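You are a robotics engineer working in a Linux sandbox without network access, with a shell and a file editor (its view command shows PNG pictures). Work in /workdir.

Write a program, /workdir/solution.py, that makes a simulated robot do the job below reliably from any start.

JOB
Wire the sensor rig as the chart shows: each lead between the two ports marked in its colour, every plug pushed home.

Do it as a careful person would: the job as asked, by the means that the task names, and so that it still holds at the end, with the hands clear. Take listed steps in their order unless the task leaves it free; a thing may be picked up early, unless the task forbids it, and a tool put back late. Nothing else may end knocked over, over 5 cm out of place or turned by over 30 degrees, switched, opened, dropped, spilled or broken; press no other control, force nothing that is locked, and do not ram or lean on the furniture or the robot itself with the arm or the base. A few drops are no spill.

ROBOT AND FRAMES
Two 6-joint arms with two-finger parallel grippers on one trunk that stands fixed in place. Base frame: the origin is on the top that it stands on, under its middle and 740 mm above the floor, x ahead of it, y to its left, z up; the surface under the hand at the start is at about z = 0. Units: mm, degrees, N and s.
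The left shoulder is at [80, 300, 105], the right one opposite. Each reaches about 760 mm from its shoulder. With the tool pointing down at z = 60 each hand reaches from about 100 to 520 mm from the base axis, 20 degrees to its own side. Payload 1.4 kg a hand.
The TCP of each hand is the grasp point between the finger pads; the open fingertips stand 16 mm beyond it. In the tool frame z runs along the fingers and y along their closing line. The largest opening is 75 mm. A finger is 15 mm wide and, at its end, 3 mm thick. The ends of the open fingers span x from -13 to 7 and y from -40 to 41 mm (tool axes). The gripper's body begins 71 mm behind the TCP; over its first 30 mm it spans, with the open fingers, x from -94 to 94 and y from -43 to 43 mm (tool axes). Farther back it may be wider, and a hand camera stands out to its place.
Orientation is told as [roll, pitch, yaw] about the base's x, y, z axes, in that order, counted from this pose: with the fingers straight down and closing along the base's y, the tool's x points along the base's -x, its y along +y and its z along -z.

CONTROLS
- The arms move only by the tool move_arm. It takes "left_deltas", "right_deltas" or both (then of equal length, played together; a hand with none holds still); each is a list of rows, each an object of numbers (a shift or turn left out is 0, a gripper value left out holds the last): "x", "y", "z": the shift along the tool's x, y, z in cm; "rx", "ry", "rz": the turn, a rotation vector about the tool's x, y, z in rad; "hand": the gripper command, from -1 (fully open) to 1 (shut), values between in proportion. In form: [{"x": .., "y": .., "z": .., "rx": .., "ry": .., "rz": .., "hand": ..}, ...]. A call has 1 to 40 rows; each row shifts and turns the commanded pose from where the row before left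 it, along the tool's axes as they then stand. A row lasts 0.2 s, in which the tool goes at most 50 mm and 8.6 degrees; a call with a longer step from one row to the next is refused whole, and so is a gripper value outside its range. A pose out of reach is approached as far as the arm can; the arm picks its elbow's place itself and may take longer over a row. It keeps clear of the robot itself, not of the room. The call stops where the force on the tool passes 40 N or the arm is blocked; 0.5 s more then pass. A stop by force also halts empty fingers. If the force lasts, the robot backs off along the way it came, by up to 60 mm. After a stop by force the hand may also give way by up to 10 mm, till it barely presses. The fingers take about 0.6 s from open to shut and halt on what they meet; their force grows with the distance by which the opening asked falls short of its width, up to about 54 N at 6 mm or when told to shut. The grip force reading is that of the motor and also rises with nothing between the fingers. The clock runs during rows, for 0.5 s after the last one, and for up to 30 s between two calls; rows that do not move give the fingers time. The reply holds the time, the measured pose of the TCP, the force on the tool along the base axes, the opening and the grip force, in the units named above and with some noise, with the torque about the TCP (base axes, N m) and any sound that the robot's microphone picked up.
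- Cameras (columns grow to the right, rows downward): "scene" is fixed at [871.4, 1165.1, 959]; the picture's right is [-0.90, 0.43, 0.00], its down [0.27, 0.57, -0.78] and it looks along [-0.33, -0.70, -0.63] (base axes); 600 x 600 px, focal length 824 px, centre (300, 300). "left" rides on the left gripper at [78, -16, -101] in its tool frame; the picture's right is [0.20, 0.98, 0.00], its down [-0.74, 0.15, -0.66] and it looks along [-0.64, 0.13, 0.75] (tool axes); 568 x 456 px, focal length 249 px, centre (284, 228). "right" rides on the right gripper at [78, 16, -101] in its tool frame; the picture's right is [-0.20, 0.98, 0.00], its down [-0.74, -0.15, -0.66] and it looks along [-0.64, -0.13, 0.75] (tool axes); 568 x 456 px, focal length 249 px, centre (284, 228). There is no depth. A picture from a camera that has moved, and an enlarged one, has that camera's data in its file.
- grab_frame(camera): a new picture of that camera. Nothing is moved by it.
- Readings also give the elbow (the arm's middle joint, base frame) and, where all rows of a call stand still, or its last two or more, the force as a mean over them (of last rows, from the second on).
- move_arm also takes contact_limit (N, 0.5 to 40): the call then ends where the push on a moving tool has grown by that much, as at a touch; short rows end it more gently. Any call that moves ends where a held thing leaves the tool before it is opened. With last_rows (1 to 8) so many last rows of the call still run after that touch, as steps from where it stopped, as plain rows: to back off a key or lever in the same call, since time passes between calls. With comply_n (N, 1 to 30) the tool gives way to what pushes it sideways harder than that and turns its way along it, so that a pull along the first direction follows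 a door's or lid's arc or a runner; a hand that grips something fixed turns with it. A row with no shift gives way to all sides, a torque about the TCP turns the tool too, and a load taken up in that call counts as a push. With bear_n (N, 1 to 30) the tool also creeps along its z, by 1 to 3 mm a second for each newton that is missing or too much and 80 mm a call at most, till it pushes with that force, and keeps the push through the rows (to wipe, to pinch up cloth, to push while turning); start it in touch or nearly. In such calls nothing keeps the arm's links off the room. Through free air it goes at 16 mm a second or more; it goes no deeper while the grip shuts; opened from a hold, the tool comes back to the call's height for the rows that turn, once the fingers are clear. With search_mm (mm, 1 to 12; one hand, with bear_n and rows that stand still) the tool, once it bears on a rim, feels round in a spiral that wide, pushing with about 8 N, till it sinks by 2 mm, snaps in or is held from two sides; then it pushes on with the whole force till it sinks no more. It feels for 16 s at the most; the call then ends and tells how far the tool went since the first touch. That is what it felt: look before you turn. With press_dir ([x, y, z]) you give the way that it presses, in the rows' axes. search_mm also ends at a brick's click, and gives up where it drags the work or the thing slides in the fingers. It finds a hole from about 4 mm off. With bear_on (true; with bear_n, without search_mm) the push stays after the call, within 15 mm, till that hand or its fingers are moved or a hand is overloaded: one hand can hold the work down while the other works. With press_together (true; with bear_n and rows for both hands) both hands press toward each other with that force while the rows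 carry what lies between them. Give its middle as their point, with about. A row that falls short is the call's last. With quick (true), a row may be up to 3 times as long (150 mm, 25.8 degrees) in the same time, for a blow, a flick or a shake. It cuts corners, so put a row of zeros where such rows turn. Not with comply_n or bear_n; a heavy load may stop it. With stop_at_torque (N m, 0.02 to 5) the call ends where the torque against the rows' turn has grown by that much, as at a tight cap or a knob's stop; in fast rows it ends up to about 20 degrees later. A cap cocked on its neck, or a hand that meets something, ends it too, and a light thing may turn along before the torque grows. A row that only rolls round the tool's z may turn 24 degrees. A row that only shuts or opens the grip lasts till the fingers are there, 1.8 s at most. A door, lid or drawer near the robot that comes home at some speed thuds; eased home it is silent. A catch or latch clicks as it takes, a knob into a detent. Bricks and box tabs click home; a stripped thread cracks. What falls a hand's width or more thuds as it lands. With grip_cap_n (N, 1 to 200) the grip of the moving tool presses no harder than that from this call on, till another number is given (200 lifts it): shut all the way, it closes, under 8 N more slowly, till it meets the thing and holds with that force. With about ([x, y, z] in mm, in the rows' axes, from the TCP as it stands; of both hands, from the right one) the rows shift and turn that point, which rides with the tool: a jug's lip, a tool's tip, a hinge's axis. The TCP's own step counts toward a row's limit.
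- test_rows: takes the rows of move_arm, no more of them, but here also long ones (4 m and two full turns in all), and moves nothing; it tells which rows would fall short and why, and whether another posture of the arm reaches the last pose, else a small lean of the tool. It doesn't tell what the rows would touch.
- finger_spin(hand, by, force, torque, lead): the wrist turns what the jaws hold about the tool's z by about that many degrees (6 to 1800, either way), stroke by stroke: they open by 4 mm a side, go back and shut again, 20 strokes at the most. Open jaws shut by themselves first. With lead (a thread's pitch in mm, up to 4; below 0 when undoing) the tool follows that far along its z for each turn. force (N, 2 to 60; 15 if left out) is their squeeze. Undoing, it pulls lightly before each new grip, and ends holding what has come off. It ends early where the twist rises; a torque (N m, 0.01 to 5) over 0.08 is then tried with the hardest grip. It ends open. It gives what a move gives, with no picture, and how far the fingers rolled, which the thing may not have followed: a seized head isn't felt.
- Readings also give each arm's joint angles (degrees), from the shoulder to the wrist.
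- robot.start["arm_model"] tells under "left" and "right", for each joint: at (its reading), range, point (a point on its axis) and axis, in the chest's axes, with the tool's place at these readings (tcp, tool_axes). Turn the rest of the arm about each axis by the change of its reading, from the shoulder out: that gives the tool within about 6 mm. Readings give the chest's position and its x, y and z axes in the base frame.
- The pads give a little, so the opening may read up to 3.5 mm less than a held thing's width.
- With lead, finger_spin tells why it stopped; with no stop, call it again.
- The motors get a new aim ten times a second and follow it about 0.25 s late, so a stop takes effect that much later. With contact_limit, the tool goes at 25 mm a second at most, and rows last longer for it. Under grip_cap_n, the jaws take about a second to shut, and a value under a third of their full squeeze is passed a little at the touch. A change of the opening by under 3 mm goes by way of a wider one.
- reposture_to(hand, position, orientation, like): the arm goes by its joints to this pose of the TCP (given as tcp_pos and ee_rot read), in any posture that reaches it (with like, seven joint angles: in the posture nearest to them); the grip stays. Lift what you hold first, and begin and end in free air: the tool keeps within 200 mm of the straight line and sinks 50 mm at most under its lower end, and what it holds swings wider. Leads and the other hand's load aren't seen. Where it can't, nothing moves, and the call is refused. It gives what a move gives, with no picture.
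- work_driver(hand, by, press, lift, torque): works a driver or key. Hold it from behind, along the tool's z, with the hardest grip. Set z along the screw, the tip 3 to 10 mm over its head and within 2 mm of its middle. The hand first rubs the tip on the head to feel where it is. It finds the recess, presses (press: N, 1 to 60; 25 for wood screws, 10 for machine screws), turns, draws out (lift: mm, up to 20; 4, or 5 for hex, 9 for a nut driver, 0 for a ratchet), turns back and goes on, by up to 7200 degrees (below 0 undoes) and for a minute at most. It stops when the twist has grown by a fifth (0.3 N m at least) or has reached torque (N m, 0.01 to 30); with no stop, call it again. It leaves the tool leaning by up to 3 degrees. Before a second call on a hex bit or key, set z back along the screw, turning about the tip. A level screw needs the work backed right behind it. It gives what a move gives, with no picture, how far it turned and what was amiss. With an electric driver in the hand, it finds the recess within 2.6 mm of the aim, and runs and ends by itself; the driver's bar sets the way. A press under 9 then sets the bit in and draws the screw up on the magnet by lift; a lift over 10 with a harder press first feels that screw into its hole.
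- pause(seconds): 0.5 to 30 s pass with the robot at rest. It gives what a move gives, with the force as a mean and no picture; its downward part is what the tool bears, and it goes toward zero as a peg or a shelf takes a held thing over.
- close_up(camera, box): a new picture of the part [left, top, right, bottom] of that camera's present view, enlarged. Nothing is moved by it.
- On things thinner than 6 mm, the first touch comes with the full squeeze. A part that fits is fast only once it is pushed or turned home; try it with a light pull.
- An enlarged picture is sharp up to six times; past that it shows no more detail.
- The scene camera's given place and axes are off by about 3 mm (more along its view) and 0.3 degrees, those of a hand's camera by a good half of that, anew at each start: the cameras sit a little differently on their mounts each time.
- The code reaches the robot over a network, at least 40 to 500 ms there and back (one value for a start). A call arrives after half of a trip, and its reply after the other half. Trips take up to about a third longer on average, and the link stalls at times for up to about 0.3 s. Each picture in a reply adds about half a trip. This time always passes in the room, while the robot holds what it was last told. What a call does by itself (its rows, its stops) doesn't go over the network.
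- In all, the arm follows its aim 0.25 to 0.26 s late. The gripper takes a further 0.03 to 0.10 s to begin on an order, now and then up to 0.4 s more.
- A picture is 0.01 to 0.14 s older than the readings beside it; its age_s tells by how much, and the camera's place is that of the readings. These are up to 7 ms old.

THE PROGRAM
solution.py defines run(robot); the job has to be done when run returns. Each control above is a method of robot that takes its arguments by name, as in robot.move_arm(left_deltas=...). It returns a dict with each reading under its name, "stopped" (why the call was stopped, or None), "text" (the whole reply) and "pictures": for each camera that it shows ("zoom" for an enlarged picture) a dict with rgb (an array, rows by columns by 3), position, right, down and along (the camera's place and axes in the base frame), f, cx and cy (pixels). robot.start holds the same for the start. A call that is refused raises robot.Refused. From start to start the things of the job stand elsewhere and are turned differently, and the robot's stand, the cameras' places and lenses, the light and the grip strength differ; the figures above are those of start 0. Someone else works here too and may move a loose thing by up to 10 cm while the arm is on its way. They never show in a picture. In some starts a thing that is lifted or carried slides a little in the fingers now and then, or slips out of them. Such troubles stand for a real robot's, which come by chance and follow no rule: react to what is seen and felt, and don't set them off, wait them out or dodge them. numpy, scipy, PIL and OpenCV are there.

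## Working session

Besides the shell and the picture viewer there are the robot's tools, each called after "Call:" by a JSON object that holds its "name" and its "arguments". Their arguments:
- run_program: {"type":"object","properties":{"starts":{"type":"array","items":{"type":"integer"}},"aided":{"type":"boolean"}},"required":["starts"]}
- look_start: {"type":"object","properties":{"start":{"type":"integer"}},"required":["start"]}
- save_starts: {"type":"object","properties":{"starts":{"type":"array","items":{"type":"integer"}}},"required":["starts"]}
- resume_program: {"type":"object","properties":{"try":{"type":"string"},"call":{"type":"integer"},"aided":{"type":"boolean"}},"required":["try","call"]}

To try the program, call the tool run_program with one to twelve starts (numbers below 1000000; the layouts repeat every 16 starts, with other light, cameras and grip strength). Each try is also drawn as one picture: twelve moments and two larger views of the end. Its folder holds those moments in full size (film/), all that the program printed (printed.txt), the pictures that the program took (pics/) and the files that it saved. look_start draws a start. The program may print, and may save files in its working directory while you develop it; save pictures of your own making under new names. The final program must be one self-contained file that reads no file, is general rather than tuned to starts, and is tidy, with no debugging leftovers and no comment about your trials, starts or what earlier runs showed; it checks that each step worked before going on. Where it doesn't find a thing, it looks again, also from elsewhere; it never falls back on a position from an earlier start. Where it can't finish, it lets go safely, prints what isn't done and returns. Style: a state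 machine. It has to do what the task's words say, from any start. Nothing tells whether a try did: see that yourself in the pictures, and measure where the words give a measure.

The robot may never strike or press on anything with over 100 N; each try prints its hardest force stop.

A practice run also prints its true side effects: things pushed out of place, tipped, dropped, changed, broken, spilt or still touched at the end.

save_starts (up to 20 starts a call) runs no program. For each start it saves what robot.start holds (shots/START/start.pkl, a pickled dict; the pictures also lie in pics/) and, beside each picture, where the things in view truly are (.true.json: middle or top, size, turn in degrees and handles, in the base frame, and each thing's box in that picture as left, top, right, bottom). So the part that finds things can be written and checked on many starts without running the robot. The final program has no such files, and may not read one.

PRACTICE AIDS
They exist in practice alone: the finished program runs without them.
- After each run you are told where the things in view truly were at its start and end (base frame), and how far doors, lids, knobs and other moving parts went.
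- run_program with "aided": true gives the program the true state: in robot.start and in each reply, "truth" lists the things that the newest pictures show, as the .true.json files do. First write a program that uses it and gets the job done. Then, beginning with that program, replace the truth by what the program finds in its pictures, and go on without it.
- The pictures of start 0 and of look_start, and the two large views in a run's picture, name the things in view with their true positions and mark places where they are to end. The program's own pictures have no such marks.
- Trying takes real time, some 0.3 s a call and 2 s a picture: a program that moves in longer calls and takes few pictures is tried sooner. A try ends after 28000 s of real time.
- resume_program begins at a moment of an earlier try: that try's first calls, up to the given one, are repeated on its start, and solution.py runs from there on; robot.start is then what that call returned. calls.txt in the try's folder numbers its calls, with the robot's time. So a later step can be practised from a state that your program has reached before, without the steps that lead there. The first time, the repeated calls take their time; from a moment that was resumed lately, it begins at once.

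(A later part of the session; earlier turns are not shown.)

```bash
cd /workdir; cat src/2_view.py src/3_plug.py
```

```text
# ------------------------------------------------------------------- pictures

class View:
    """A picture and the pose of its camera."""

    def __init__(self, rgb, pose, focal, centre):
        self.rgb, self.pose, self.focal, self.centre = rgb, pose, focal, np.asarray(centre, float)
        self.size = np.array(rgb.shape[1::-1])

    @cached_property
    def shades(self):
        return self.rgb.astype(np.float32)

    def moved(self, pose):
        return View(self.rgb, pose, self.focal, self.centre)

    def local(self, points):
        return (np.asarray(points, float) - self.pose[:3, 3]) @ self.pose[:3, :3]

    def project(self, points):
        p = self.local(points)
        return self.centre + self.focal * p[..., :2] / np.maximum(p[..., 2:], 1.0)

    def scale(self, points):
        """Pixels to the millimetre at these points."""
        return self.focal / np.maximum(self.local(points)[..., 2], 1.0)

    def shows(self, points, margin=0.0):
        u = self.project(points)
        inside = np.all((u >= margin) & (u <= self.size - 1 - margin), -1)
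        return inside & (self.local(points)[..., 2] > 1.0)

    def rays(self, pixels):
        u = (np.asarray(pixels, float) - self.centre) / self.focal
        return np.concatenate([u, np.ones_like(u[..., :1])], -1) @ self.pose[:3, :3].T

    def on_level(self, pixels, height):
        rays, origin = self.rays(pixels), self.pose[:3, 3]
        return origin + rays * ((height - origin[2]) / np.minimum(rays[..., 2:], -1e-3))

    def flat(self, plane, half, step, image=None):
        """The picture as it lies on the x-y plane of the pose `plane`, and the grid there."""
        xs, ys = (np.arange(-h, h + step / 2, step) for h in half)
        grid = apply(plane, np.stack([*np.meshgrid(xs, ys), np.zeros((len(ys), len(xs)))], -1))
        image = self.rgb if image is None else image
        blur = 0.4 * step * self.scale(plane[:3, 3])
        if 0.6 < blur < 10:
            image = cv2.GaussianBlur(image, (0, 0), blur)
        return cv2.remap(image, self.project(grid).astype(np.float32), None, cv2.INTER_LINEAR), grid


def camera_pose(picture):
    axes = np.array([picture["right"], picture["down"], picture["along"]], float).T
    return frame(Rotation.from_matrix(axes).as_matrix(), picture["position"])


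def hsv(rgb):
    return cv2.split(cv2.cvtColor(rgb.astype(np.float32) / 255, cv2.COLOR_RGB2HSV))


def white_balance(rgb):
    """Gains that take a camera's colour cast off the wooden table."""
    hue, saturation, value = hsv(rgb)
    wood = (abs(hue - 36) < 14) & (abs(saturation - 0.47) < 0.2) & (abs(value - 0.62) < 0.33)
    if wood.mean() < 0.03:
        return np.ones(3)
    gains = WOOD / np.median(rgb[wood] / rgb[wood][:, :1], 0)
    return gains / gains.max()


def paint_mask(rgb, colour, leeway=0.0):
    middle, tolerance, least = PAINTS[colour]
    hue, saturation, value = hsv(rgb)
    mask = (abs(wrap(hue - middle)) < tolerance + leeway) & (saturation > least) & (saturation * value > 0.06)
    return mask.astype(np.uint8)


def paint_map(rgb, colour, leeway=0.0):
    """The paint as 1 and the rest as 0, but UNSURE where it is too dark to tell."""
    return np.where(paint_mask(rgb, colour, leeway), 1, UNSURE * (rgb.max(2) < 22)).astype(np.float32)


def peaks(image, least, apart):
    """Sub-pixel places (column, row) and heights of an image's peaks, highest first."""
    tallest = cv2.dilate(image, np.ones((2 * apart + 1,) * 2, np.uint8))
    rows, cols = np.nonzero(((image >= tallest) & (image > least))[1:-1, 1:-1])
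    found = []
    for r, c in sorted(zip(rows + 1, cols + 1), key=lambda at: -image[at]):
        if all(max(abs(c - u[0]), abs(r - u[1])) > apart for u, _ in found):
            shift = [0.5 * (a - b) / min(a + b - 2 * m, -1e-6)
                     for a, m, b in (image[r, c - 1:c + 2], image[r - 1:r + 2, c])]
            found.append((np.array([c, r]) + shift, float(image[r, c])))
    return found


def at_pixels(image, pixels):
    pixels = np.asarray(pixels, np.float32)
    rows = pixels.reshape(len(pixels) if pixels.ndim > 2 else 1, -1, 2)
    values = cv2.remap(np.asarray(image, np.float32), rows, None, cv2.INTER_LINEAR)
    return values.reshape(pixels.shape[:-1] + image.shape[2:])


# ---------------------------------------------------------- the rig, the chart

def rig_guesses(view):
    """Rough poses of the rig, from its red amplifier and its teal camera beside it."""
    image, grid = view.flat(frame(p=(300, 200, TOP / 2)), (600, 600), 4.0)
    middles = {}
    for colour in ("red", "teal"):
        mask = cv2.morphologyEx(paint_mask(image, colour), cv2.MORPH_CLOSE, np.ones((3, 3)))
        mask = cv2.morphologyEx(mask, cv2.MORPH_OPEN, np.ones((5, 5)))
        _, _, stats, centres = cv2.connectedComponentsWithStats(mask)
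        middles[colour] = [at_pixels(grid, c) for c, s in zip(centres[1:], stats[1:])
                           if 2000 < 16 * s[4] < 16000]
    for red, teal in product(middles["red"], middles["teal"]):
        if 75 < np.linalg.norm(teal - red) < 145:
            between_them = (AMPLIFIER.mean(0) + CAMERA_B.mean(0)) / 2
            yield placed(euler("Z", azimuth(teal - red)), between_them, (red + teal) / 2)


def port_pattern(kind, step, blur):
    """What a port looks like from above: a black hole in a thin white rim."""
    half = np.array(kind.rim) / 2
    x, y = np.meshgrid(*(np.arange(-n, n + 1) * step for n in np.round((half + 2.0) / step)))
    outside = np.maximum(abs(x) - half[0], abs(y) - half[1]) if kind is USB else np.hypot(x, y) - half[0]
    width = np.hypot(0.3, blur)
    rim = 0.2 / width * np.exp(-0.5 * (outside / width) ** 2)
    return (rim + 0.1 * np.tanh(outside / width)).astype(np.float32)


def port_sightings(view, port, reach):
    """Places near where the port should be that look like it, each with its likeness."""
    step, kind = 0.25, PORT_KINDS[port]
    if not view.shows(PORTS[port], -reach * view.scale(PORTS[port])):
        return []
    pattern = port_pattern(kind, step, 0.7 / view.scale(PORTS[port]))
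    half = (np.array(pattern.shape[::-1]) - 1) / 2 * step + reach
    image, _ = view.flat(frame(p=PORTS[port]), half, step, view.rgb.min(2))
    likeness = cv2.matchTemplate(image.astype(np.float32), pattern, cv2.TM_CCOEFF_NORMED)
    return [(PORTS[port] + [*(u * step - reach), 0], score) for u, score in peaks(likeness, 0.5, 8)[:3]]


def find_ports(view, reach):
    """The pixels of those ports that agree on one small shift, turn and scale of the rig."""
    seen = [(port, place, score) for port in range(len(PORTS))
            for place, score in port_sightings(view, port, reach)]
    if len(seen) < 3:
        return {}
    ports, places, scores = (np.array(column) for column in zip(*seen))
    model, found = PORTS[ports, :2] @ [1, 1j], places[:, :2] @ [1, 1j]
    slack, best, best_score = 1.0 + 0.12 * reach, {}, 0.0
    for a, b in product(range(len(seen)), repeat=2):
        if ports[a] >= ports[b]:
            continue
        factor = (found[b] - found[a]) / (model[b] - model[a])
        misses = abs(found[a] + factor * (model - model[a]) - found)
        agreeing = {ports[i]: i for i in np.argsort(scores) if misses[i] < slack}
        score = sum(scores[i] - 0.3 * misses[i] / slack for i in agreeing.values())
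        if abs(factor - 1) < 0.15 and len(agreeing) >= 3 and score > best_score:
            best, best_score = agreeing, score
    return {int(port): view.project(places[i]) for port, i in best.items()}


def refit_camera(view, pixels, freedom=20.0):
    """The view with its camera moved so that the ports fall on their pixels."""
    points, seen = PORTS[list(pixels)], np.array(list(pixels.values()))

    def misses(x):
        off = (view.moved(view.pose @ nudge(x)).project(points) - seen) / view.scale(points)[:, None]
        return np.r_[off.ravel() / 0.3, x[:3] / freedom, x[3:] / (0.1 * freedom)]

    return view.moved(view.pose @ nudge(least_squares(misses, np.zeros(6), loss="soft_l1").x))


def chart_pose(x):
    """The pose of the sheet's middle for its x, y, azimuth and a change of lean and height."""
    x, y, facing, lean, rise = np.moveaxis(np.asarray(x, float), -1, 0)
    height = CHART_HALF[1] * np.sin(np.radians(CHART_LEAN + lean)) + rise
    return frame(euler("ZX", facing, CHART_LEAN + lean), np.stack([x, y, height], -1))


def chart_marks(view):
    """The pixels of round, coloured marks in white rims that stand behind the rig."""
    image, grid = view.flat(chart_pose(CHART_GUESS), CHART_HALF + (230, 60), 1.0)
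    whiteness = image.min(2).astype(np.float32)
    ring = heading(np.arange(0, 360, 15))[:, :2]
    marks = []
    for colour in LEAD_COLOURS:
        mask = cv2.morphologyEx(paint_mask(image, colour), cv2.MORPH_CLOSE, np.ones((2, 2)))
        depth = cv2.GaussianBlur(cv2.distanceTransform(mask, cv2.DIST_L2, 5), (0, 0), 1.0)
        for u, radius in peaks(depth, 2.4, 8)[:80]:
            profile = at_pixels(whiteness, u + np.arange(radius, 2.2 * radius + 2, 0.5)[:, None, None] * ring)
            if radius < 9 and np.percentile(profile.max(0), 20) - at_pixels(whiteness, u) > 25:
                marks.append(view.project(at_pixels(grid, u)))
    return np.array(marks)


def find_chart(view):
    """The pose of the sheet whose drawn ports fall on the marks in the view, or None."""
    marks = chart_marks(view)
    if len(marks) < 7:
        return None

    def offsets(x):
        sheets = chart_pose(x)
        points = CHART_PORTS @ np.swapaxes(sheets[..., :3, :3], -1, -2) + sheets[..., None, :3, 3]
        every = (view.project(points)[..., None, :] - marks) / view.scale(points)[..., None, None]
        nearest = np.argmin(np.sum(every ** 2, -1), -1)
        return np.take_along_axis(every, nearest[..., None, None], -2)[..., 0, :]

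    trials = CHART_GUESS + np.array(list(product(range(-210, 211, 10), range(-60, 81, 10), range(-24, 25, 6), [0], [0])))
    scores = np.minimum(np.linalg.norm(offsets(trials), axis=-1), 20).sum(-1)
    fits = [least_squares(lambda x: np.r_[offsets(x).ravel(), x[3:] / 3], trial, loss="arctan", f_scale=5.0, max_nfev=20)
            for trial in trials[np.argsort(scores)[:6]]]
    best = min(fits, key=lambda fit: fit.cost).x
    return chart_pose(best) if np.sum(np.linalg.norm(offsets(best), axis=-1) < 3.0) >= 8 else None


def read_chart(view, sheet):
    """The two ports that are marked in each colour, or None if the view doesn't show them all."""
    wiring = {}
    for port, place in enumerate(apply(sheet, CHART_PORTS)):
        patch, _ = view.flat(frame(sheet[:3, :3], place), (2, 2), 0.5)
        hue, saturation, value = (part.item() for part in hsv(patch.mean((0, 1), keepdims=True)))
        miss, colour = min((abs(wrap(hue - PAINTS[c][0])) / PAINTS[c][1], c) for c in LEAD_COLOURS)
        if miss > 1.3 or saturation < 0.6 * PAINTS[colour][2] or value < 0.2:
            return None
        wiring.setdefault(colour, []).append(port)
    paired = all(len(ports) == 2 and PORT_KINDS[ports[0]] is PORT_KINDS[ports[1]] for ports in wiring.values())
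    return wiring if paired else None
# ---------------------------------------------------------- plugs in pictures
# A plug's pose has its origin in the body's middle, x toward the tip, y across the width.

Fit = namedtuple("Fit", "pose quality")

# The place between the pads where a plug is taken, in the tool's frame.
PINCH = np.array([-4.0, 0.0, 11.0])
FINGERTIP = np.array([(-13.0, 0.0, 16.0), (7.0, 0.0, 16.0)])


def plug_parts(kind):
    """Points whose convex hulls are the body, the cable's sleeve and the metal tip."""
    def ring(x, radius):
        return heading(np.arange(0, 360, 15.0))[:, [2, 0, 1]] * radius + [x, 0, 0]

    ends, metal = (BODY / 2, BODY / 2 + kind.tip), np.array(kind.rim) / 2 - 1
    if kind is USB:
        ball = unit([v for v in product((0, 1, 2), repeat=3) if max(v) == 2])
        corner = np.array([BODY, kind.width, kind.thickness]) / 2 - 1.9 + 1.7 * ball
        body = np.vstack([corner * signs for signs in product((-1, 1), repeat=3)])
        tip = np.array(list(product(ends, (-metal[1], metal[1]), (-metal[0], metal[0]))))
    else:
        body = np.vstack([ring(end * (BODY / 2 - 0.1 - inset), kind.width / 2 - 0.75 + inset)
                          for end in (-1, 1) for inset in (0, 0.6)])
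        tip = np.vstack([ring(x, metal[0]) for x in ends])
    return body, np.vstack([ring(-BODY / 2, 3.6), ring(-BODY / 2 - SLEEVE, 2.3)]), tip


PARTS = {kind: plug_parts(kind) for kind in (USB, SYNC, POWER, JACK)}


def tip_of(kind):
    return np.array([BODY / 2 + kind.tip, 0.0, 0.0])


def seated(port, spin=0.0):
    """The pose of a plug that is home in its port."""
    return frame(euler("ZY", spin, 90.0), PORTS[port] + UP * BODY / 2)


def plug_angle(held):
    """How far a held plug points from the fingers' direction toward the camera's side."""
    return float(np.degrees(np.arctan2(held[0, 0], held[2, 0])))


def overhang(held):
    """How far a held plug's body stands out beyond the fingertips."""
    return BODY / 2 - apply(invert(held), FINGERTIP)[:, 0].max()


def outline(view, pose, kind):
    """Points of the plug's model on the paint's outline, and the outward directions in the picture."""
    hulls = []
    for part in PARTS[kind]:
        pixels = view.project(apply(pose, part)).astype(np.float32)
        order = cv2.convexHull(pixels, returnPoints=False)[:, 0]
        hulls.append((part[np.r_[order, order[0]]], pixels[np.r_[order, order[0]]]))
    if apply(invert(pose), view.pose[:3, 3])[0] < BODY / 2:
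        hulls.pop()
    scale, points, normals = view.scale(pose[:3, 3]), [], []
    for loop, pixels in hulls[:2]:
        sides = np.diff(pixels, axis=0)
        walked = np.r_[0, np.cumsum(np.linalg.norm(sides, axis=1) + 1e-6)]
        marks = np.arange(0, walked[-1], 1.3 * scale)
        side = np.searchsorted(walked, marks, "right") - 1
        share = ((marks - walked[side]) / np.diff(walked)[side])[:, None]
        free = np.array([all(cv2.pointPolygonTest(other, place, True) < -0.8 * scale
                             for _, other in hulls if other is not pixels)
                         for place in (pixels[side] + share * sides[side]).tolist()])
        points.append((loop[side] + share * (loop[side + 1] - loop[side]))[free])
        normals.append(unit(sides[side][:, ::-1] * [1, -1] + 1e-9)[free])
    return np.vstack(points), np.vstack(normals)


def edge_offsets(view, mask, pixels, normals, reach):
    """How far along each normal the paint ends, in pixels; NaN where it doesn't within reach."""
    reach, band = int(np.ceil(reach)), 4
    steps = np.arange(-reach - band, reach + band + 1)
    lines = pixels[:, None] + steps[None, :, None] * normals[:, None]
    total = np.cumsum(at_pixels(mask, lines), 1)
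    drop = (2 * total[:, band:-band] - total[:, :-2 * band] - total[:, 2 * band:]) / band
    best = np.argmax(drop - 0.2 * abs(steps[band:-band]) / reach, 1)
    change = np.sum(np.diff(at_pixels(view.shades, lines), axis=1) ** 2, -1)
    middles = steps[:-1] + 0.5
    offsets = steps[band + best] + 0.5
    for _ in range(2):
        weights = change * np.exp(-0.5 * ((middles - offsets[:, None]) / 1.5) ** 2) + 1e-9
        offsets = weights @ middles / weights.sum(1)
    return np.where(drop[np.arange(len(best)), best] > 0.6, offsets, np.nan)


def fit_outline(view, mask, kind, expected, spread, start=(0, 0, 0, 0, 0, 0)):
    """Fit the plug's outline to the paint, with its pose within about `spread` of `expected`."""
    x, quality = np.array(start, float), 0.0
    for reach in (4.0, 2.5, 1.2, 0.7):
        pose = expected @ nudge(x)
        if not view.shows(pose[:3, 3]) or view.local(pose[:3, 3])[2] < 60:
            return Fit(pose, 0.0)
        points, normals = outline(view, pose, kind)
        scale, pixels = view.scale(pose[:3, 3]), view.project(apply(pose, points))
        offsets = edge_offsets(view, mask, pixels, normals, max(reach * scale, 2))
        found = np.isfinite(offsets)
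        if found.sum() < 12:
            return Fit(pose, 0.0)
        hidden = ~found & (at_pixels(mask, pixels) == UNSURE)
        levels, noise = (np.sum(pixels * normals, 1) + offsets)[found], max(0.14 * reach * scale, 0.7)

        def misses(y):
            off = np.sum(view.project(apply(expected @ nudge(y), points[found])) * normals[found], 1) - levels
            return np.r_[np.sign(off) * np.sqrt(np.log1p((off / noise) ** 2)), 2.5 * y / spread]

        result = least_squares(misses, x, x_scale=[1, 1, 1, 4, 3, 3], max_nfev=8, ftol=1e-3)
        x, quality = result.x, np.sum(abs(result.fun[:-6]) < 1.4) / (len(points) - 0.6 * hidden.sum())
    return Fit(expected @ nudge(x), quality)


def hull_mask(view, points, grow=0):
    """The pixels that the convex hull of these points covers."""
    mask = np.zeros(view.rgb.shape[:2], np.uint8)
    ahead = points[view.local(points)[:, 2] > 20]
    if len(ahead) > 2:
        hull = cv2.convexHull(np.clip(view.project(ahead), -2e4, 2e4).astype(np.int32))
        cv2.fillConvexPoly(mask, hull, 1)
        if grow >= 1:
            cv2.polylines(mask, [hull], True, 1, 2 * int(grow))
    return mask > 0


def support(points):
    """The height of the table or the rig under these points."""
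    heights = np.zeros(np.shape(points)[:-1])
    for low, high in BLOCKS:
        over = np.all((points[..., :2] > low[:2]) & (points[..., :2] < high[:2]), -1)
        heights = np.maximum(heights, over * high[2])
    return heights


def resting_place(view, pixel, lift):
    """Where a thing seen at this pixel is, if its middle is `lift` above what it lies on."""
    on_top = view.on_level(pixel, TOP + lift)
    if support(on_top) == TOP:
        return on_top
    return view.on_level(pixel, min(support(view.on_level(pixel, lift)), PLATE[1, 2]) + lift)


def lowered(view, pose, kind):
    """The pose moved along the line of sight until the plug rests on something, if that is near."""
    sight = pose[:3, 3] - view.pose[:3, 3]
    shifts = np.arange(-0.3, 0.07, 0.002)[:, None] * sight
    points = apply(pose, np.vstack([part[::3] for part in PARTS[kind]])) + shifts[:, None]
    depth = np.max([-points[..., 2]] + [-1.5 - box_distance(points, block) for block in BLOCKS[:-1]]
                   + [-box_distance(points, PLATE)], 0).max(-1)
    return shifted(pose, shifts[np.argmax(depth > 0)]) if depth.max() > 0 else pose


def thick_spots(view, mask, kind):
    """Places where the paint is as thick as a plug's body, the most plug-like first."""
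    mask = cv2.morphologyEx((mask > UNSURE).astype(np.uint8), cv2.MORPH_CLOSE, np.ones((2, 2), np.uint8))
    depth = cv2.GaussianBlur(cv2.distanceTransform(mask, cv2.DIST_L2, 5), (0, 0), 1.0)
    spots = []
    for pixel, radius in peaks(depth, 1.4, 3):
        place = resting_place(view, pixel, kind.thickness / 2)
        radius = (radius + 0.2) / view.scale(place)
        if 2.9 < radius < 1.1 * kind.width and all(np.linalg.norm(place - p) > 22 for _, p in spots):
            spots.append((abs(np.log(radius / (0.45 * kind.width))), place))
    return [place for _, place in sorted(spots, key=lambda spot: spot[0])]


def lying_poses(view, mask, kind, near):
    """The best poses for a plug that lies flat near this place, one for each way round."""
    image, grid = view.flat(frame(p=near), (48, 48), 1.0, mask.astype(np.float32))
    x, y = np.meshgrid(*[np.arange(-30.0, 31.0)] * 2)
    ranked = []
    for facing in np.arange(0, 360, 10.0):
        along, across = np.moveaxis(np.stack([x, y], -1) @ euler("Z", facing)[:2, :2], -1, 0)
        outside = np.maximum(abs(along) - BODY / 2, abs(across) - kind.width / 2)
        sleeve = (abs(along + BODY / 2 + SLEEVE / 2) <= SLEEVE / 2 + 2) & (abs(across) < 3.5)
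        pattern = np.where(sleeve | (outside < 0), 1.0, -0.7 * ((outside > 1.5) & (outside < 8)))
        scores = cv2.matchTemplate(image, pattern.astype(np.float32), cv2.TM_CCORR)
        _, score, _, (column, row) = cv2.minMaxLoc(scores)
        ranked.append((score, facing, grid[row + 30, column + 30]))
    ranked.sort(key=lambda entry: -entry[0])
    reverse = next(entry for entry in ranked if abs(wrap(entry[1] - ranked[0][1])) > 120)
    return [frame(euler("Z", facing), resting_place(view, view.project(place), kind.thickness / 2))
            for _, facing, place in (ranked[0], reverse)]


def fit_loose_plug(view, mask, kind, near):
    """The pose of a loose plug near this place: lying flat, or else on its edge or leaning."""
    def best(*fits):
        return max(fits, key=lambda fit: fit.quality)

    flat, rolls = lying_poses(view, mask, kind, near), 1.0 if kind is USB else 0.01
    spread = np.array([30, 30, 1.2, 5 * rolls, 3, 30])
    fit = best(*(fit_outline(view, mask, kind, pose, spread) for pose in flat))
    if kind is USB and fit.quality < 0.85:
        edge = frame(euler("X", 90.0), UP * (kind.width - kind.thickness) / 2)
        fit = best(fit, *(fit_outline(view, mask, kind, pose @ edge, spread[[0, 2, 1, 3, 5, 4]]) for pose in flat))
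    if fit.quality < 0.75:
        spread = np.array([30, 30, 20, 80 * rolls, 40, 30])
        leans = [(0, 35), (0, -35)] + [(45, 0), (-45, 0)] * (kind is USB)
        other = best(*(fit_outline(view, mask, kind, pose, spread, [0, 0, 0, roll, pitch, 0])
                       for pose in flat for roll, pitch in leans))
        if other.quality > fit.quality + 0.1:
            return Fit(lowered(view, other.pose, kind), other.quality)
    return fit


def contrast(view, direction, blur):
    """How sharply the picture changes along this direction, from 0 to 1."""
    shades = cv2.GaussianBlur(np.log(view.shades + 10), (0, 0), blur)
    slope = sum(cv2.Sobel(shades, cv2.CV_32F, *order) * part / 8 for order, part in zip(((1, 0), (0, 1)), direction))
    step = 2.5 * blur * np.linalg.norm(slope, axis=-1)
    return step / (step + 0.3)


def plug_edges(kind, on_edge):
    """Edges of a plug that is seen from its z side, as rows of points.

    Each end of a part gives its near and its far rim; then come the parts' flanks.
    """
    order = slice(None, None, -1 if on_edge else 1)
    body = np.array([kind.width, kind.thickness])[order] / 2 - 0.4
    metal = np.array(kind.rim[::-1])[order] / 2 - 1
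    end, tip, flat = BODY / 2 - 0.4, BODY / 2 + kind.tip, kind is USB

    def rims(x, half, across, flat):
        across = np.array(across)
        rise = half[1] * (1.0 if flat else np.sqrt(1 - across ** 2))
        return [np.stack(np.broadcast_arrays(x, half[0] * across, side * rise), -1) for side in (1, -1)]

    def flanks(xs, halves, rise):
        return [np.linspace(*np.c_[xs, np.multiply(side, halves), [side * rise * flat] * 2], 6) for side in (-1, 1)]

    middle, sides = np.linspace(-0.6, 0.7, 6), np.outer((-1, 1), np.array([0.55, 0.65, 0.75]) + 0.17 * flat).ravel()
    ends = (rims(tip - 0.2, metal * (1.0 if flat else 0.5), middle, flat) + rims(end, body, sides, flat)
            + rims(-end, body, (-0.7, -0.6, 0.6, 0.68, 0.76, 0.84), flat) + rims(-end, body, middle, flat)
            + rims(-BODY / 2 - SLEEVE, (2.4, 2.4), middle, False))
    return np.array(ends + flanks((tip - 2, tip - 0.5 * kind.tip), [metal[0]] * 2, metal[1])
                    + flanks((13, 8), [body[0] + 0.3] * 2, body[1] - 1.3) + flanks((-19, -24), (3.1, 2.4), 0)
                    + [np.linspace((-12, 0, body[1]), (10, 0, body[1]), 6)])


def fit_held_plug(view, mask, kind, tool, expected, spread):
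    """The held plug's pose in the tool's frame, from the edges of its parts.

    It may differ from the expected pose by about `spread`: in its angle, along its axis,
    across it and toward a finger.  The quality is how much of it shows the paint.
    """
    on_edge = abs(expected[1, 1]) < 0.7
    roll = frame(euler("X", 90.0 * on_edge))
    expected, camera = expected @ invert(roll), apply(invert(tool), view.pose[:3, 3])
    edges = plug_edges(kind, on_edge) * [1, 1, np.sign(apply(invert(expected), camera)[2])]
    middle, ahead = view.project(apply(tool @ expected, [(0, 0, 0), (5, 0, 0)]))
    along, scale = unit(ahead - middle), view.scale(apply(tool, PINCH))
    nose = np.array([BODY / 2, 0, 0])
    sight = unit(apply(expected, nose) - camera)
    moves = np.array([unit(np.cross([0, 1, 0], sight)), sight, [0, 1, 0]])

    def poses_of(x):
        return placed(euler("Y", x[:, 0]) @ expected[:3, :3], nose, apply(expected, nose) + x[:, 1:] @ moves)

    def judge(x, blur):
        poses = poses_of(x)
        world = tool @ poses
        pixels = view.project(np.einsum("nij,kmj->knmi", world[:, :3, :3], edges, optimize=True) + world[:, None, :3, 3])
        before = np.sum((camera - poses[:, :3, 3]) * poses[:, :3, 0], -1)[:, None, None]
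        tip, front, rear = (np.where(shows, pixels[far], pixels[far - 1]) for shows, far in (
            (before > tip_of(kind)[0], 1), (before > BODY / 2, 3), (before < -BODY / 2, 5)))
        ends, sides = contrast(view, along, blur), contrast(view, along[::-1] * [1, -1], blur)
        soft, step = cv2.GaussianBlur(mask, (0, 0), blur), 2 * blur * along
        terms = [(10, ends, tip), (10, ends, front), (8, ends, rear), (8, ends, pixels[6]), (10, ends, pixels[8]),
                 (8, soft, front - step), (-8, soft, front + step), (4, soft, rear + step), (-4, soft, rear - step),
                 (6, soft, pixels[16])] + [(5, sides, flank) for flank in pixels[10:16]]
        shift = (poses[:, :3, 3] - expected[:3, 3]) @ expected[:3, :3]
        strays = np.c_[x[:, 0], shift[:, [0, 2, 1]]] / spread
        return (sum(weight * at_pixels(image, places).mean(-1) for weight, image, places in terms)
                - 0.5 * np.sum(strays ** 2, -1)), at_pixels(mask, pixels[16]).mean(-1)

    random = np.random.default_rng(0)
    x = random.normal(size=(8000, 4)) * [1.3 * spread[0], spread[1] + 0.3 * spread[0], spread[2], spread[3]]
    for blur, kept in ((1.0, 150), (0.6, 80), (0.35, 40), (0.22, 25), (0.16, 15)):
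        scores, paint = judge(x, max(blur * scale, 0.8))
        best = np.argsort(-scores)[:kept]
        pose, quality = poses_of(x[best[:10]].mean(0, keepdims=True))[0], paint[best[0]]
        x = x[random.choice(best, 2500)] + random.normal(size=(2500, 4)) * blur * [3, 0.6, 2.5, 0.5]
    return Fit(pose @ roll, quality)
```

```bash
cd /workdir; cat dev/dbg.py; cat dev/lg.sh; cat dev/vw.py dev/snap.py; cat mk.sh; ls runs | tail -8; ls runs/029_start0
```

```text
# ======================= development wrapper (never part of the final file)
import pickle, os, time, traceback, json
np.set_printoptions(precision=1, suppress=True, linewidth=200)
CFG = json.load(open('/workdir/dev/cfg.json'))
START = os.path.basename(os.getcwd()).split('start')[-1]
CFG.update(CFG.get('by', {}).get(START, {}))
class Proxy:
    def __init__(s, robot, n=0):
        s._r, s.n, s.t, s.truth, s.Refused = robot, n, 0, None, robot.Refused
        s.start = robot.start
    def __getattr__(s, name):
        def f(**kw):
            s.n += 1
            r = getattr(s._r, name)(**kw); s.t = r.get('time_s', s.t)
            if r.get('truth'): s.truth = r['truth']
            if r.get('heard'): log('  heard', r['heard'])
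            if r.get('stopped'): log('  STOPPED', r['stopped'].split('; the commanded')[0].replace('stopped in ', '').replace(' (left hand)', ''))
            for k in r:
                if 'out of reach' in k: log('  SHORT', k, r[k])
            return r
        return f
LOG = open('log.txt', 'w'); PX = None; JOB = None; NV = [0]; MOVES = []
def log(*a):
    LOG.write(f'[{PX.n:4d} {PX.t:6.1f}] ' + ' '.join(f'{x:.2f}' if isinstance(x, float) else str(x) for x in a) + '\n'); LOG.flush()
def pp(T): return f'{T[:3,3]} az {azimuth(T[:3,0]):.0f} el {np.degrees(np.arcsin(T[2,0])):.0f} roll {np.degrees(np.arcsin(T[2,1])):.0f}'
def truth_near(T):
    if not PX.truth: return ''
    c = apply(T, [(JOB.kind.tip - 10) / 2, 0, 0]); B = JOB.arm.base()
    things = PX.truth['things'] if isinstance(PX.truth, dict) else PX.truth
    ts = [t for t in things if t['name'] == JOB.colour + ' plug' and 'centre' in t]
    if not ts: return 'T none'
    t = min(ts, key=lambda t: np.linalg.norm(apply(B, t['centre']) - c))
    return f"T dz {c[2] - t['centre'][2]:.1f} dxy {(c - apply(B, t['centre']))[:2].round()} tilt {np.degrees(np.arccos(-T[2, 0])):.1f}/{t.get('tilt')}"
def wrapf(owner, name, after):
    f = owner[name] if isinstance(owner, dict) else getattr(owner, name)
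    def g(*a, **k):
        t = time.process_time(); r = f(*a, **k); after(r, time.process_time() - t, *a, **k); return r
    if isinstance(owner, dict): owner[name] = g
    else: setattr(owner, name, g)
def save_view(v, dt, eyes, cam, *a):
    v.n = PX.n; os.makedirs('v', exist_ok=True); A = eyes.arm
    pickle.dump(dict(png=cv2.imencode('.png', v.rgb, [cv2.IMWRITE_PNG_COMPRESSION, 1])[1], pose=v.pose, focal=v.focal, centre=v.centre, cam=cam, tool=A.tool(), q=A.q, opening=A.opening,
                     colour=JOB.colour, port=JOB.port, held=JOB.held, standing=dict(JOB.room.standing), chart=JOB.room.chart, base=A.base(), truth=PX.truth), open(f'v/{PX.n:04d}.pkl', 'wb'))
wrapf(Eyes, 'look', save_view); wrapf(Eyes, 'look_at', save_view)
G = globals()
wrapf(G, 'fit_loose_plug', lambda r, dt, v, m, k, near: log(f'  loose v{v.n} q {r.quality:.2f}', pp(r.pose), f'({dt:.1f}s)', truth_near(r.pose)))
wrapf(G, 'fit_held_plug', lambda r, dt, v, m, k, *a: log(f'  held v{v.n} q {r.quality:.2f} phi {plug_angle(a[1]):.0f}>{plug_angle(r.pose):.1f} c', r.pose[:3, 3], 'tip', apply(r.pose, tip_of(k)), 'o', JOB.arm.opening, f'({dt:.1f}s)', truth_near(JOB.arm.tool() @ r.pose)))
wrapf(G, 'thick_spots', lambda r, dt, v, m, k: log(f'  spots v{v.n}', [p[:2].round().astype(int).tolist() for p in r][:8]))
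wrapf(G, 'find_ports', lambda r, dt, v, reach: log(f'  ports {len(r)} reach {reach} miss', np.round(max([np.linalg.norm(v.on_level(u, TOP) - PORTS[p]) for p, u in r.items()] or [0]), 1), f'({dt:.1f}s)'))
wrapf(G, 'read_chart', lambda r, dt, v, g: log('  chart', r, pp(g)))
wrapf(G, 'port_sightings', lambda r, dt, v, p, reach: JOB.held is not None and log('  port', [(np.round(a - PORTS[p], 1)[:2].tolist(), round(b, 2)) for a, b in r]))
wrapf(Arm, 'learn', lambda r, dt, a, v, px: log('  learn', a.errors.round(2).tolist(), f'({dt:.1f}s)'))
wrapf(Room, 'grasp', lambda r, dt, *a: log('  grasp', r and (pp(r.pose), r.opening, round(r.cost), r.usable).__repr__(), f'({dt:.1f}s)'))
wrapf(Room, 'stroke', lambda r, dt, *a: log('  stroke', r and (WALLS[r.site], float(r.contact[2]), round(np.linalg.norm(r.tip - r.pivot)), pp(r.poses[0])).__repr__(), f'({dt:.1f}s)'))
wrapf(Room, 'lay_down', lambda r, dt, *a: log('  laydown', None if r is None else pp(r), f'({dt:.1f}s)'))
def after_follow(r, dt, A, path, step=ROW_STEP, rest=0, lean=0.0, opening=None):
    T, W = A.tool(), A.tool(path[-1]); MOVES.append((PX.n, np.array(path), A.trim.copy(), np.array(lean), A.q.copy(), r, rest))
    extra = '' if JOB.held is None else f"tip {apply(T @ JOB.held, tip_of(JOB.kind))}"
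    log('    move', pp(W), 'err', T[:3, 3] - W[:3, 3], f'{separation(T, W)[1]:.1f}deg', 'LEAN' if np.any(lean) else '', 'o', A.opening, extra)
wrapf(Arm, 'follow', after_follow)
for nm in ('seek', 'press'): wrapf(Arm, nm, lambda r, dt, A, *a, nm=nm: log('    ' + nm, a, r, 'tip', apply(A.tool() @ JOB.held, tip_of(JOB.kind)) - PORTS[JOB.port]))
wrapf(Arm, 'grip', lambda r, dt, A, o, cap=None: log('    grip', o, cap, '->', A.opening))
def snapshot(job, name):
    d = lambda o, skip: {k: v for k, v in o.__dict__.items() if k not in skip}
    os.makedirs('st', exist_ok=True)
    pickle.dump(dict(state=name, job=d(job, ('robot', 'arm', 'eyes', 'room', 'sounds')), arm=d(job.arm, ('robot', 'sounds', 'chain')), eyes=d(job.eyes, ('robot', 'arm', 'first')), room=d(job.room, ('arm',))), open(f'st/{PX.n:04d}.pkl', 'wb'))
def run(robot):
    global PX, JOB
    cv2.setNumThreads(1)
    PX = Proxy(robot); res = None
    if 'arm_model' not in robot.start or CFG.get('resume'):
        res = CFG['resume']; PX.start = pickle.load(open(f'/workdir/{res[0]}/start.pkl', 'rb')); PX.n = res[1]
    pickle.dump(dict(PX.start), open('start.pkl', 'wb'))
    JOB = job = Job(PX); state = job.prepare
    if res:
        k = max(int(f[:4]) for f in os.listdir(f'/workdir/{res[0]}/st') if int(f[:4]) <= res[1])
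        S = pickle.load(open(f'/workdir/{res[0]}/st/{k:04d}.pkl', 'rb'))
        for key, o in dict(job=job, arm=job.arm, eyes=job.eyes, room=job.room).items(): o.__dict__.update(S[key])
        if k != res[1]: job.arm.note(robot.start); job.arm.aim, job.arm.goal = job.arm.read, job.arm.q
        state = getattr(job, CFG.get('state') or S['state'])
    if CFG.get('order'): ORDER[:] = CFG['order']
    G.update(CFG.get('set', {}))
    log(os.getcwd())
    if CFG.get('exp'):
        try: exec(open('/workdir/dev/' + CFG['exp']).read(), dict(G, job=job, arm=job.arm, robot=PX, PX=PX))
        except Exception: print(traceback.format_exc()[-900:])
        return
    t0 = time.time(); seq = []; n0 = len(job.room.standing); tt = None
    try:
        while state is not None:
            name = state.__name__; snapshot(job, name); tt = PX.t if tt is None or tt == 0 else tt
            log('STATE', name, job.colour, job.port); seq.append(name if name != 'choose' else '|')
            if name == 'choose' and CFG.get('film', True) and job.room.standing:
                v = job.eyes.look_at('scene', np.array([0, -30., 0]), 300); cv2.imwrite(f'film_{PX.n:04d}.jpg', v.rgb[..., ::-1])
            if name == CFG.get('stop') or len(job.room.standing) - n0 >= CFG.get('plugs', 99) and name == 'choose' and job.open_ports() or PX.t - tt > CFG.get('time', 1e9): break
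            state = job.step(state)
    except Exception:
        log(traceback.format_exc()); print(traceback.format_exc()[-700:])
    pickle.dump(MOVES, open('moves.pkl', 'wb'))
    print(f'plugs {len(job.room.standing)} setbacks {job.setbacks} sim {PX.t:.0f}s real {time.time() - t0:.0f}s cpu {time.process_time():.0f}s')
#!/bin/bash
# lg.sh run_start from to [pattern to drop]
r=$(printf "/workdir/runs/%03d_start%s" ${1%_*} ${1#*_})
awk -v a=${2:-0} -v b=${3:-99999} '{n=substr($0,2,4)+0} n>=a && n<=b' $r/log.txt | grep -vE "${4:-^XXX}" | sed -E 's/ +/ /g; s/\[ /[/g; s/ \]/]/g' | cut -c1-170
"""helpers: load the program's source and saved views"""
import glob, pickle, os, sys, cv2, numpy as np
np.set_printoptions(precision=2, suppress=True, linewidth=200)
exec(''.join(open(f).read() for f in sorted(glob.glob('/workdir/src/[0-9]*.py'))))
def rd(run):
    if os.path.isdir(run): return run
    a, b = run.split('_'); return f'/workdir/runs/{int(a):03d}_start{b}'
def load(run, n):
    d = pickle.load(open(f'{rd(run)}/v/{n:04d}.pkl', 'rb'))
    v = View(cv2.imdecode(d['png'], 1), d['pose'], d['focal'], d['centre']); v.d = d; v.n = n
    return v
def numbers(run): return sorted(int(os.path.basename(f)[:4]) for f in glob.glob(rd(run) + '/v/*.pkl'))
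def sheet(ims, cols, out='/workdir/v/a.png', labels=None, h=None):
    if h: ims = [cv2.resize(i, None, fx=h / i.shape[0], fy=h / i.shape[0], interpolation=cv2.INTER_AREA) for i in ims]
    H = max(i.shape[0] for i in ims); W = max(i.shape[1] for i in ims); rows = (len(ims) + cols - 1) // cols
    M = np.zeros((rows * H, cols * W, 3), np.uint8)
    for k, i in enumerate(ims):
        i = np.ascontiguousarray(i if i.ndim == 3 else cv2.cvtColor(i, cv2.COLOR_GRAY2RGB))
        if labels: cv2.putText(i, str(labels[k]), (4, 14), 0, 0.5, (0, 0, 0), 3); cv2.putText(i, str(labels[k]), (4, 14), 0, 0.5, (255, 255, 0), 1)
        M[k // cols * H:k // cols * H + i.shape[0], k % cols * W:k % cols * W + i.shape[1]] = i
    cv2.imwrite(out, M[..., ::-1])
def draw(im, v, pose, kind, col=(255, 255, 255)):
    for part in PARTS[kind]:
        hull = cv2.convexHull((v.project(apply(pose, part)) * 16).astype(np.int32)); cv2.polylines(im, [hull], True, col, 1, cv2.LINE_AA, 4)
    t = v.project(apply(pose, [[15, 0, 0], tip_of(kind)])) * 16; cv2.line(im, tuple(t[0].astype(int)), tuple(t[1].astype(int)), col, 1, cv2.LINE_AA, 4)
if __name__ == '__main__':
    # vw.py cols height run:n,n,n run:n-m ...
    cols, h = int(sys.argv[1]), int(sys.argv[2]); ims, labels = [], []
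    for a in sys.argv[3:]:
        run, ns = a.split(':'); al = numbers(run)
        for part in ns.split(','):
            sel = [n for n in al if int(part.split('-')[0]) <= n <= int(part.split('-')[-1])]
            for n in sel:
                v = load(run, n); im = v.rgb.copy(); ims.append(im); labels.append(f'{run}:{n}')
    sheet(ims, cols, labels=labels, h=h)
"""load a snapshot into a Job on a kinematic stand-in for the robot"""
from vw import *
import time
class Fake:
    class Refused(Exception): pass
    def __init__(s,start): s.start=start; s.job=None; s.n=0
    def move_arm(s,left_deltas=None,**k):
        A=s.job.arm; s.n+=1
        for r in left_deltas:
            assert np.linalg.norm([r.get(a,0) for a in 'xyz'])<=5 and np.linalg.norm([r.get(a,0) for a in ('rx','ry','rz')])<=0.1501
        T=A.aim
        return dict(stopped=None,left_tcp_pos=T[:3,3],left_ee_rot=Rotation.from_matrix(T[:3,:3]@TOOL_DOWN).as_euler('xyz',degrees=True),left_opening=A.opening,left_contact_force=[0,0,0],text='')
def pp(T): return f'{T[:3,3].round()} az {azimuth(T[:3,0]):.0f} el {np.degrees(np.arcsin(T[2,0])):.0f} roll {np.degrees(np.arcsin(T[2,1])):.0f}'
def snaps(run): return sorted(int(os.path.basename(f)[:4]) for f in glob.glob(rd(run)+'/st/*.pkl'))
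def job_at(run,n=None):
    n=snaps(run)[-1] if n is None else n
    F=Fake(pickle.load(open(rd(run)+'/start.pkl','rb'))); job=F.job=Job(F)
    S=pickle.load(open(f'{rd(run)}/st/{n:04d}.pkl','rb'))
    for k,o in dict(job=job,arm=job.arm,eyes=job.eyes,room=job.room).items(): o.__dict__.update(S[k])
    job.name=S['state']; return job
#!/bin/bash
# mk.sh '<json cfg>'  : development build ;  mk.sh final : the final file
cd /workdir
if [ "$1" = final ]; then cat src/[0-9]*.py > solution.py; else echo "${1:-{\}}" > dev/cfg.json; cat src/[0-9]*.py dev/dbg.py > solution.py; fi
python3 -m py_compile solution.py && echo built
026_start2
026_start5
027_start1
028_start1
029_start0
029_start1
029_start2
029_start5
calls.txt
film
film.png
film_0061.jpg
film_0093.jpg
film_0123.jpg
film_0151.jpg
film_0178.jpg
film_0215.jpg
log.txt
moves.pkl
pics
printed.txt
solution.py
st
start.pkl
v
```

```bash
cd /workdir; dev/lg.sh 29_0 20 400 'learn|ports|spots|  grasp|grip|move'
```

```text
[20 42.1] loose v20 q 0.97 [-239.6 58.5 5.9] az 1 el 1 roll -0 (0.2s) T dz -0.1 dxy [-1. -2.] tilt 91.5/90
[21 42.1] loose v21 q 0.97 [-240.7 98.4 5.9] az 1 el 1 roll -0 (0.2s) T dz -0.1 dxy [-1. -2.] tilt 91.2/90
[21 42.1] STATE pick red 2
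[23 50.1] loose v23 q 0.91 [-239.8 58.4 5.1] az 2 el -1 roll 0 (0.2s) T dz -0.9 dxy [-2. -2.] tilt 89.0/90
[28 56.6] held v28 q 0.33 phi 110>110.3 c [3.4 0.6 13.3] tip [26.8 0.6 4.6] o 9.90 (0.7s) T dz -0.5 dxy [-1. -1.] tilt 89.2/90
[31 61.5] STATE search red 2
[34 64.7] loose v34 q 0.88 [-241.5 57.1 5.3] az 2 el -2 roll 0 (0.2s) T dz -0.7 dxy [-2. -2.] tilt 88.2/90
[34 64.7] STATE pick red 2
[36 70.5] loose v36 q 0.87 [-238.6 60.8 5.2] az 1 el -1 roll 0 (0.2s) T dz -0.8 dxy [1. 2.] tilt 89.2/90
[41 76.9] held v41 q 1.00 phi 95>92.2 c [1.1 0.2 13.1] tip [26.1 0.2 12.2] o 10.30 (0.7s) T dz 0.3 dxy [2. 2.] tilt 92.6/92
[41 76.9] STATE turn red 2
[41 76.9] stroke ((-149, 72, 0), 22.0, 30, '[-162.8 72.2 48.5] az 0 el -42 roll 0') (0.1s)
[47 89.0] held v47 q 1.00 phi 63>65.4 c [-2.7 1.1 17.9] tip [20. 1.1 28.3] o 10.50 (0.7s) T dz -0.8 dxy [-6. -1.] tilt 23.0/28
[47 89.0] STATE turn red 2
[47 89.0] stroke ((-149, 72, 0), 22.0, 29, '[-163.5 73.1 54.6] az 0 el -15 roll 0') (0.1s)
[53 99.4] held v53 q 1.00 phi 36>31.5 c [0.5 0.3 12.4] tip [13.6 0.3 33.7] o 10.40 (0.7s) T dz 0.4 dxy [0. -1.] tilt 15.9/21
[53 99.4] STATE line_up red 2
[55 103.4] held v55 q 1.00 phi 32>31.8 c [0.8 0. 11.8] tip [13.9 0. 33.] o 10.40 (0.7s) T dz 0.6 dxy [1. 1.] tilt 0.7/5
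[55 103.4] port [([-0.2, 1.3], 0.77)]
[57 106.8] STATE push red 2
[58 113.4] heard snap
[58 113.4] STOPPED row 1: it sank and bears again, or is held from two sides
[58 113.4] seek (24.0, 5.0) True tip [1.3 2.8 -9.]
[58 113.4] STATE release red 2
[60 116.2] STATE choose red 2
[61 116.2] STATE search red 8
[63 116.2] loose v63 q 0.96 [-186. 142.5 5.9] az 105 el 0 roll -0 (0.2s) T dz -0.1 dxy [-3. -1.] tilt 90.4/89
[63 116.2] STATE pick red 8
[65 122.6] loose v65 q 0.85 [-182.4 145.8 5.2] az 104 el -1 roll 0 (0.2s) T dz -0.8 dxy [1. 3.] tilt 89.2/89
[69 128.1] held v69 q 1.00 phi 70>71.3 c [6.3 0.9 17.1] tip [30. 0.9 25.2] o 10.40 (0.7s) T dz -2.2 dxy [1. 1.] tilt 90.8/91
[69 128.1] STATE turn red 8
[69 128.1] stroke ((-149, 72, 0), 18.0, 37, '[-170.5 72.9 52.3] az 0 el -21 roll 0') (0.1s)
[77 142.9] held v77 q 1.00 phi 42>38.1 c [5.3 0.7 19.] tip [20.8 0.7 38.7] o 10.30 (0.7s) T dz -1.6 dxy [-2. -1.] tilt 16.9/23
[77 142.9] STATE turn red 8
[77 142.9] stroke ((-153, -66, 0), 18.0, 37, '[-176.5 -65.3 56.7] az 0 el 0 roll 0') (0.1s)
[84 154.8] held v84 q 1.00 phi 23>32.2 c [5.3 0.3 16.8] tip [18.6 0.3 38.] o 10.00 (0.7s) T dz 1.4 dxy [2. -2.] tilt 32.2/36
[84 154.8] STATE line_up red 8
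[86 158.9] held v86 q 1.00 phi 32>31.8 c [5.3 0.3 16.9] tip [18.5 0.3 38.1] o 10.00 (0.7s) T dz 0.7 dxy [1. 1.] tilt 0.2/5
[86 158.9] port [([0.2, 1.2], 0.79)]
[89 163.4] STATE push red 8
[90 171.6] heard snap
[90 171.6] STOPPED row 1: it sank and bears again, or is held from two sides
[90 171.6] seek (24.0, 5.0) True tip [-0.1 2.3 -9.3]
[90 171.6] STATE release red 8
[92 178.9] STATE choose red 8
[93 178.9] STATE search green 4
[95 178.9] loose v95 q 0.96 [226.7 -144.8 7.] az 177 el -2 roll -0 (0.2s) T dz -0.3 dxy [-2. -0.] tilt 88.4/90
[95 178.9] STATE pick green 9
[97 188.1] loose v97 q 0.84 [228.7 -143.5 8.6] az 177 el -2 roll -0 (0.1s) T dz 1.3 dxy [0. 1.] tilt 87.9/90
[102 194.5] held v102 q 1.00 phi 85>85.6 c [2.4 0.4 10.7] tip [47.2 0.4 14.2] o 12.40 (0.7s) T dz 2.5 dxy [-0. 2.] tilt 88.4/90
[102 194.5] STATE turn green 9
[102 194.5] stroke ((153, -78, 180), 18.0, 51, '[186.3 -78.4 57.] az 180 el -36 roll 0') (0.1s)
[108 207.1] held v108 q 1.00 phi 54>58.0 c [2.9 -0.3 10.8] tip [41. -0.3 34.7] o 12.50 (0.7s) T dz 1.7 dxy [-3. -0.] tilt 22.2/17
[108 207.1] STATE turn green 9
[108 207.1] stroke ((153, -78, 180), 18.0, 51, '[192. -77.7 58.1] az 180 el -8 roll 0') (0.1s)
[114 218.9] held v114 q 1.00 phi 25>26.6 c [1.5 0.2 11.8] tip [21.6 0.2 52.] o 12.70 (0.6s) T dz 3.2 dxy [-2. 1.] tilt 18.1/20
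[114 218.9] STATE line_up green 9
[116 222.9] held v116 q 1.00 phi 27>26.6 c [1.4 0.2 11.9] tip [21.6 0.2 52.2] o 12.70 (0.7s) T dz -0.7 dxy [-3. -1.] tilt 0.3/2
[116 222.9] port [([-0.0, -0.8], 0.75)]
[119 227.6] STATE push green 9
[120 234.8] heard snap
[120 234.8] STOPPED row 1: it sank and bears again, or is held from two sides
[120 234.8] seek (24.0, 5.0) True tip [0. 0.6 -30.5]
[120 234.8] STATE release green 9
[122 237.5] STATE choose green 9
[123 237.5] STATE search green 4
[125 237.5] loose v125 q 0.95 [192.9 -183.5 7.2] az -71 el 0 roll 0 (0.2s) T dz 0.2 dxy [-2. -0.] tilt 90.2/90
[125 237.5] STATE pick green 4
[127 244.2] loose v127 q 0.88 [194.6 -185.6 8.3] az -71 el -1 roll -0 (0.2s) T dz 1.2 dxy [0. -2.] tilt 89.2/90
[132 250.9] held v132 q 1.00 phi 80>79.3 c [1.3 0.5 13.1] tip [45.5 0.5 21.4] o 12.40 (0.7s) T dz 1.7 dxy [-1. -2.] tilt 88.8/90
[132 250.9] STATE turn green 4
[132 250.9] stroke ((153, -78, 180), 18.0, 51, '[185.3 -78.5 59.] az 180 el -29 roll 0') (0.1s)
[138 264.7] held v138 q 1.00 phi 43>40.5 c [0.7 0.2 15.] tip [30. 0.2 49.2] o 12.90 (0.6s) T dz 1.9 dxy [-1. 1.] tilt 11.4/14
[138 264.7] STATE turn green 4
[138 264.7] stroke ((153, -78, 180), 18.0, 51, '[186.1 -78.2 67.2] az 180 el 0 roll 0') (0.1s)
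[144 274.3] held v144 q 1.00 phi 20>24.2 c [-1.4 0.2 16.] tip [17.1 0.2 57.1] o 12.80 (0.7s) T dz 2.9 dxy [-2. 2.] tilt 23.7/25
[144 274.3] STATE line_up green 4
[146 278.5] held v146 q 1.00 phi 24>26.7 c [-1.8 0.1 16.6] tip [18.4 0.1 56.8] o 12.80 (0.7s) T dz 0.6 dxy [-3. -1.] tilt 2.7/2
[146 278.5] port [([0.5, 0.5], 0.83)]
[147 280.8] STATE push green 4
[148 286.4] heard snap
[148 286.4] STOPPED row 1: it sank and bears again, or is held from two sides
[148 286.4] seek (24.0, 5.0) True tip [0.1 1. -29.9]
[148 286.4] STATE release green 4
[150 289.1] STATE choose green 4
[151 289.1] STATE search yellow 1
[153 289.1] loose v153 q 0.95 [-239.4 -14.4 5.6] az 8 el 2 roll 0 (0.2s) T dz -0.3 dxy [-1. -2.] tilt 91.6/90
[153 289.1] STATE pick yellow 7
[155 298.0] loose v155 q 0.97 [-236.8 -12.8 6.5] az 8 el -1 roll -0 (0.2s) T dz 0.5 dxy [2. -0.] tilt 88.6/90
[159 303.7] held v159 q 1.00 phi 95>95.8 c [1.9 0.2 11.] tip [30.8 0.2 8.1] o 9.80 (0.7s) T dz 0.4 dxy [2. -0.] tilt 89.4/90
[159 303.7] STATE turn yellow 7
[159 303.7] stroke ((-153, -78, 0), 18.0, 35, '[-172.7 -74. 43.9] az -12 el -40 roll 0') (0.2s)
[165 315.6] held v165 q 1.00 phi 60>55.6 c [2.8 0.1 8.1] tip [26.7 0.1 24.5] o 9.50 (0.7s) T dz -0.5 dxy [0. -1.] tilt 15.9/12
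[165 315.6] STATE turn yellow 7
[165 315.6] stroke ((-153, -78, 0), 18.0, 33, '[-178.9 -77.9 45.] az 0 el -6 roll 0') (0.2s)
[171 326.4] held v171 q 1.00 phi 25>25.8 c [5.1 0.1 5.7] tip [17.8 0.1 31.8] o 9.60 (0.6s) T dz 1.1 dxy [1. -1.] tilt 20.0/23
[171 326.4] STATE line_up yellow 7
[173 330.1] held v173 q 1.00 phi 26>25.4 c [5.4 -0.2 5.3] tip [17.8 -0.2 31.5] o 9.60 (0.6s) T dz 0.4 dxy [1. 1.] tilt 0.2/3
[173 330.1] port [([0.3, 0.7], 0.81)]
[174 332.5] STATE push yellow 7
[175 337.4] heard snap
[175 337.4] STOPPED row 1: it sank and bears again, or is held from two sides
[175 337.4] seek (24.0, 5.0) True tip [1.8 2.3 -13.3]
[175 337.4] STATE release yellow 7
[177 340.2] STATE choose yellow 7
[178 340.2] STATE search yellow 1
[180 340.2] loose v180 q 0.96 [-217.9 61.5 5.6] az 97 el 1 roll 0 (0.2s) T dz -0.4 dxy [-3. -1.] tilt 90.7/90
[180 340.2] STATE pick yellow 1
[181 346.6] heard pop
[182 346.6] loose v182 q 0.85 [-195.7 66.7 6.] az 91 el -0 roll -0 (0.2s) T dz 0.0 dxy [-0. 1.] tilt 89.7/90
[186 352.4] held v186 q 1.00 phi 75>75.1 c [1.8 0.5 13.7] tip [29.9 0.5 21.2] o 9.80 (0.6s) T dz -0.1 dxy [-1. 2.] tilt 89.5/90
[186 352.4] STATE turn yellow 1
[186 352.4] stroke ((-149, 72, 0), 18.0, 35, '[-168.8 72.5 49.9] az 0 el -25 roll 0') (0.2s)
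[194 366.3] held v194 q 1.00 phi 48>45.0 c [2.7 0.4 11.8] tip [23.3 0.4 32.3] o 9.80 (0.7s) T dz -0.4 dxy [-1. -1.] tilt 19.7/24
[194 366.3] STATE turn yellow 1
[194 366.3] stroke ((-153, -66, 0), 18.0, 34, '[-178. -65.6 50.3] az 0 el 0 roll 0') (0.2s)
[201 378.6] held v201 q 1.00 phi 29>39.2 c [2.6 0.3 11.4] tip [20.9 0.3 33.9] o 10.00 (0.7s) T dz 0.4 dxy [1. -2.] tilt 38.9/43
[201 378.6] STATE turn yellow 1
[201 378.6] stroke ((-153, -78, 0), 18.0, 34, '[-175.6 -77.7 51.9] az 0 el 0 roll 0') (0.2s)
[207 388.8] held v207 q 1.00 phi 24>33.0 c [2.4 0.1 11.1] tip [18.2 0.1 35.4] o 10.00 (0.6s) T dz 2.2 dxy [2. -1.] tilt 32.8/37
[207 388.8] STATE line_up yellow 1
[209 392.9] held v209 q 1.00 phi 33>34.6 c [1.6 0. 12.3] tip [18. 0. 36.2] o 10.00 (0.6s) T dz 0.0 dxy [0. 1.] tilt 2.1/5
[209 392.9] port [([0.1, 1.2], 0.8)]
[211 396.3] STATE push yellow 1
[212 403.6] heard snap
[212 403.6] STOPPED row 1: it sank and bears again, or is held from two sides
[212 403.6] seek (24.0, 5.0) True tip [0.4 2.4 -13.9]
[212 403.6] STATE release yellow 1
[214 406.3] STATE choose yellow 1
[215 406.3] STATE search orange 5
[217 406.3] loose v217 q 0.79 [284.4 122.1 12.8] az 9 el -25 roll 2 (0.5s) T none
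[217 406.3] STATE pick orange 5
[218 412.9] heard thud
[219 412.9] loose v219 q 0.55 [295.4 125.5 6.] az 166 el 2 roll 0 (0.5s) T none
[221 421.1] loose v221 q 0.97 [299.5 127.5 5.3] az 167 el -1 roll -0 (0.4s) T none
[226 427.9] held v226 q 1.00 phi 85>85.2 c [4.1 1.2 17.2] tip [33. 1.2 19.7] o 9.90 (0.7s) T none
[226 427.9] STATE turn orange 5
[226 427.9] stroke ((153, -66, 180), 18.0, 38, '[170.4 -67.2 53.1] az 180 el -35 roll 0') (0.2s)
[232 439.0] held v232 q 1.00 phi 57>38.6 c [4.2 0.6 16.5] tip [22.3 0.6 39.1] o 9.60 (0.7s) T none
[232 439.0] STATE turn orange 5
```

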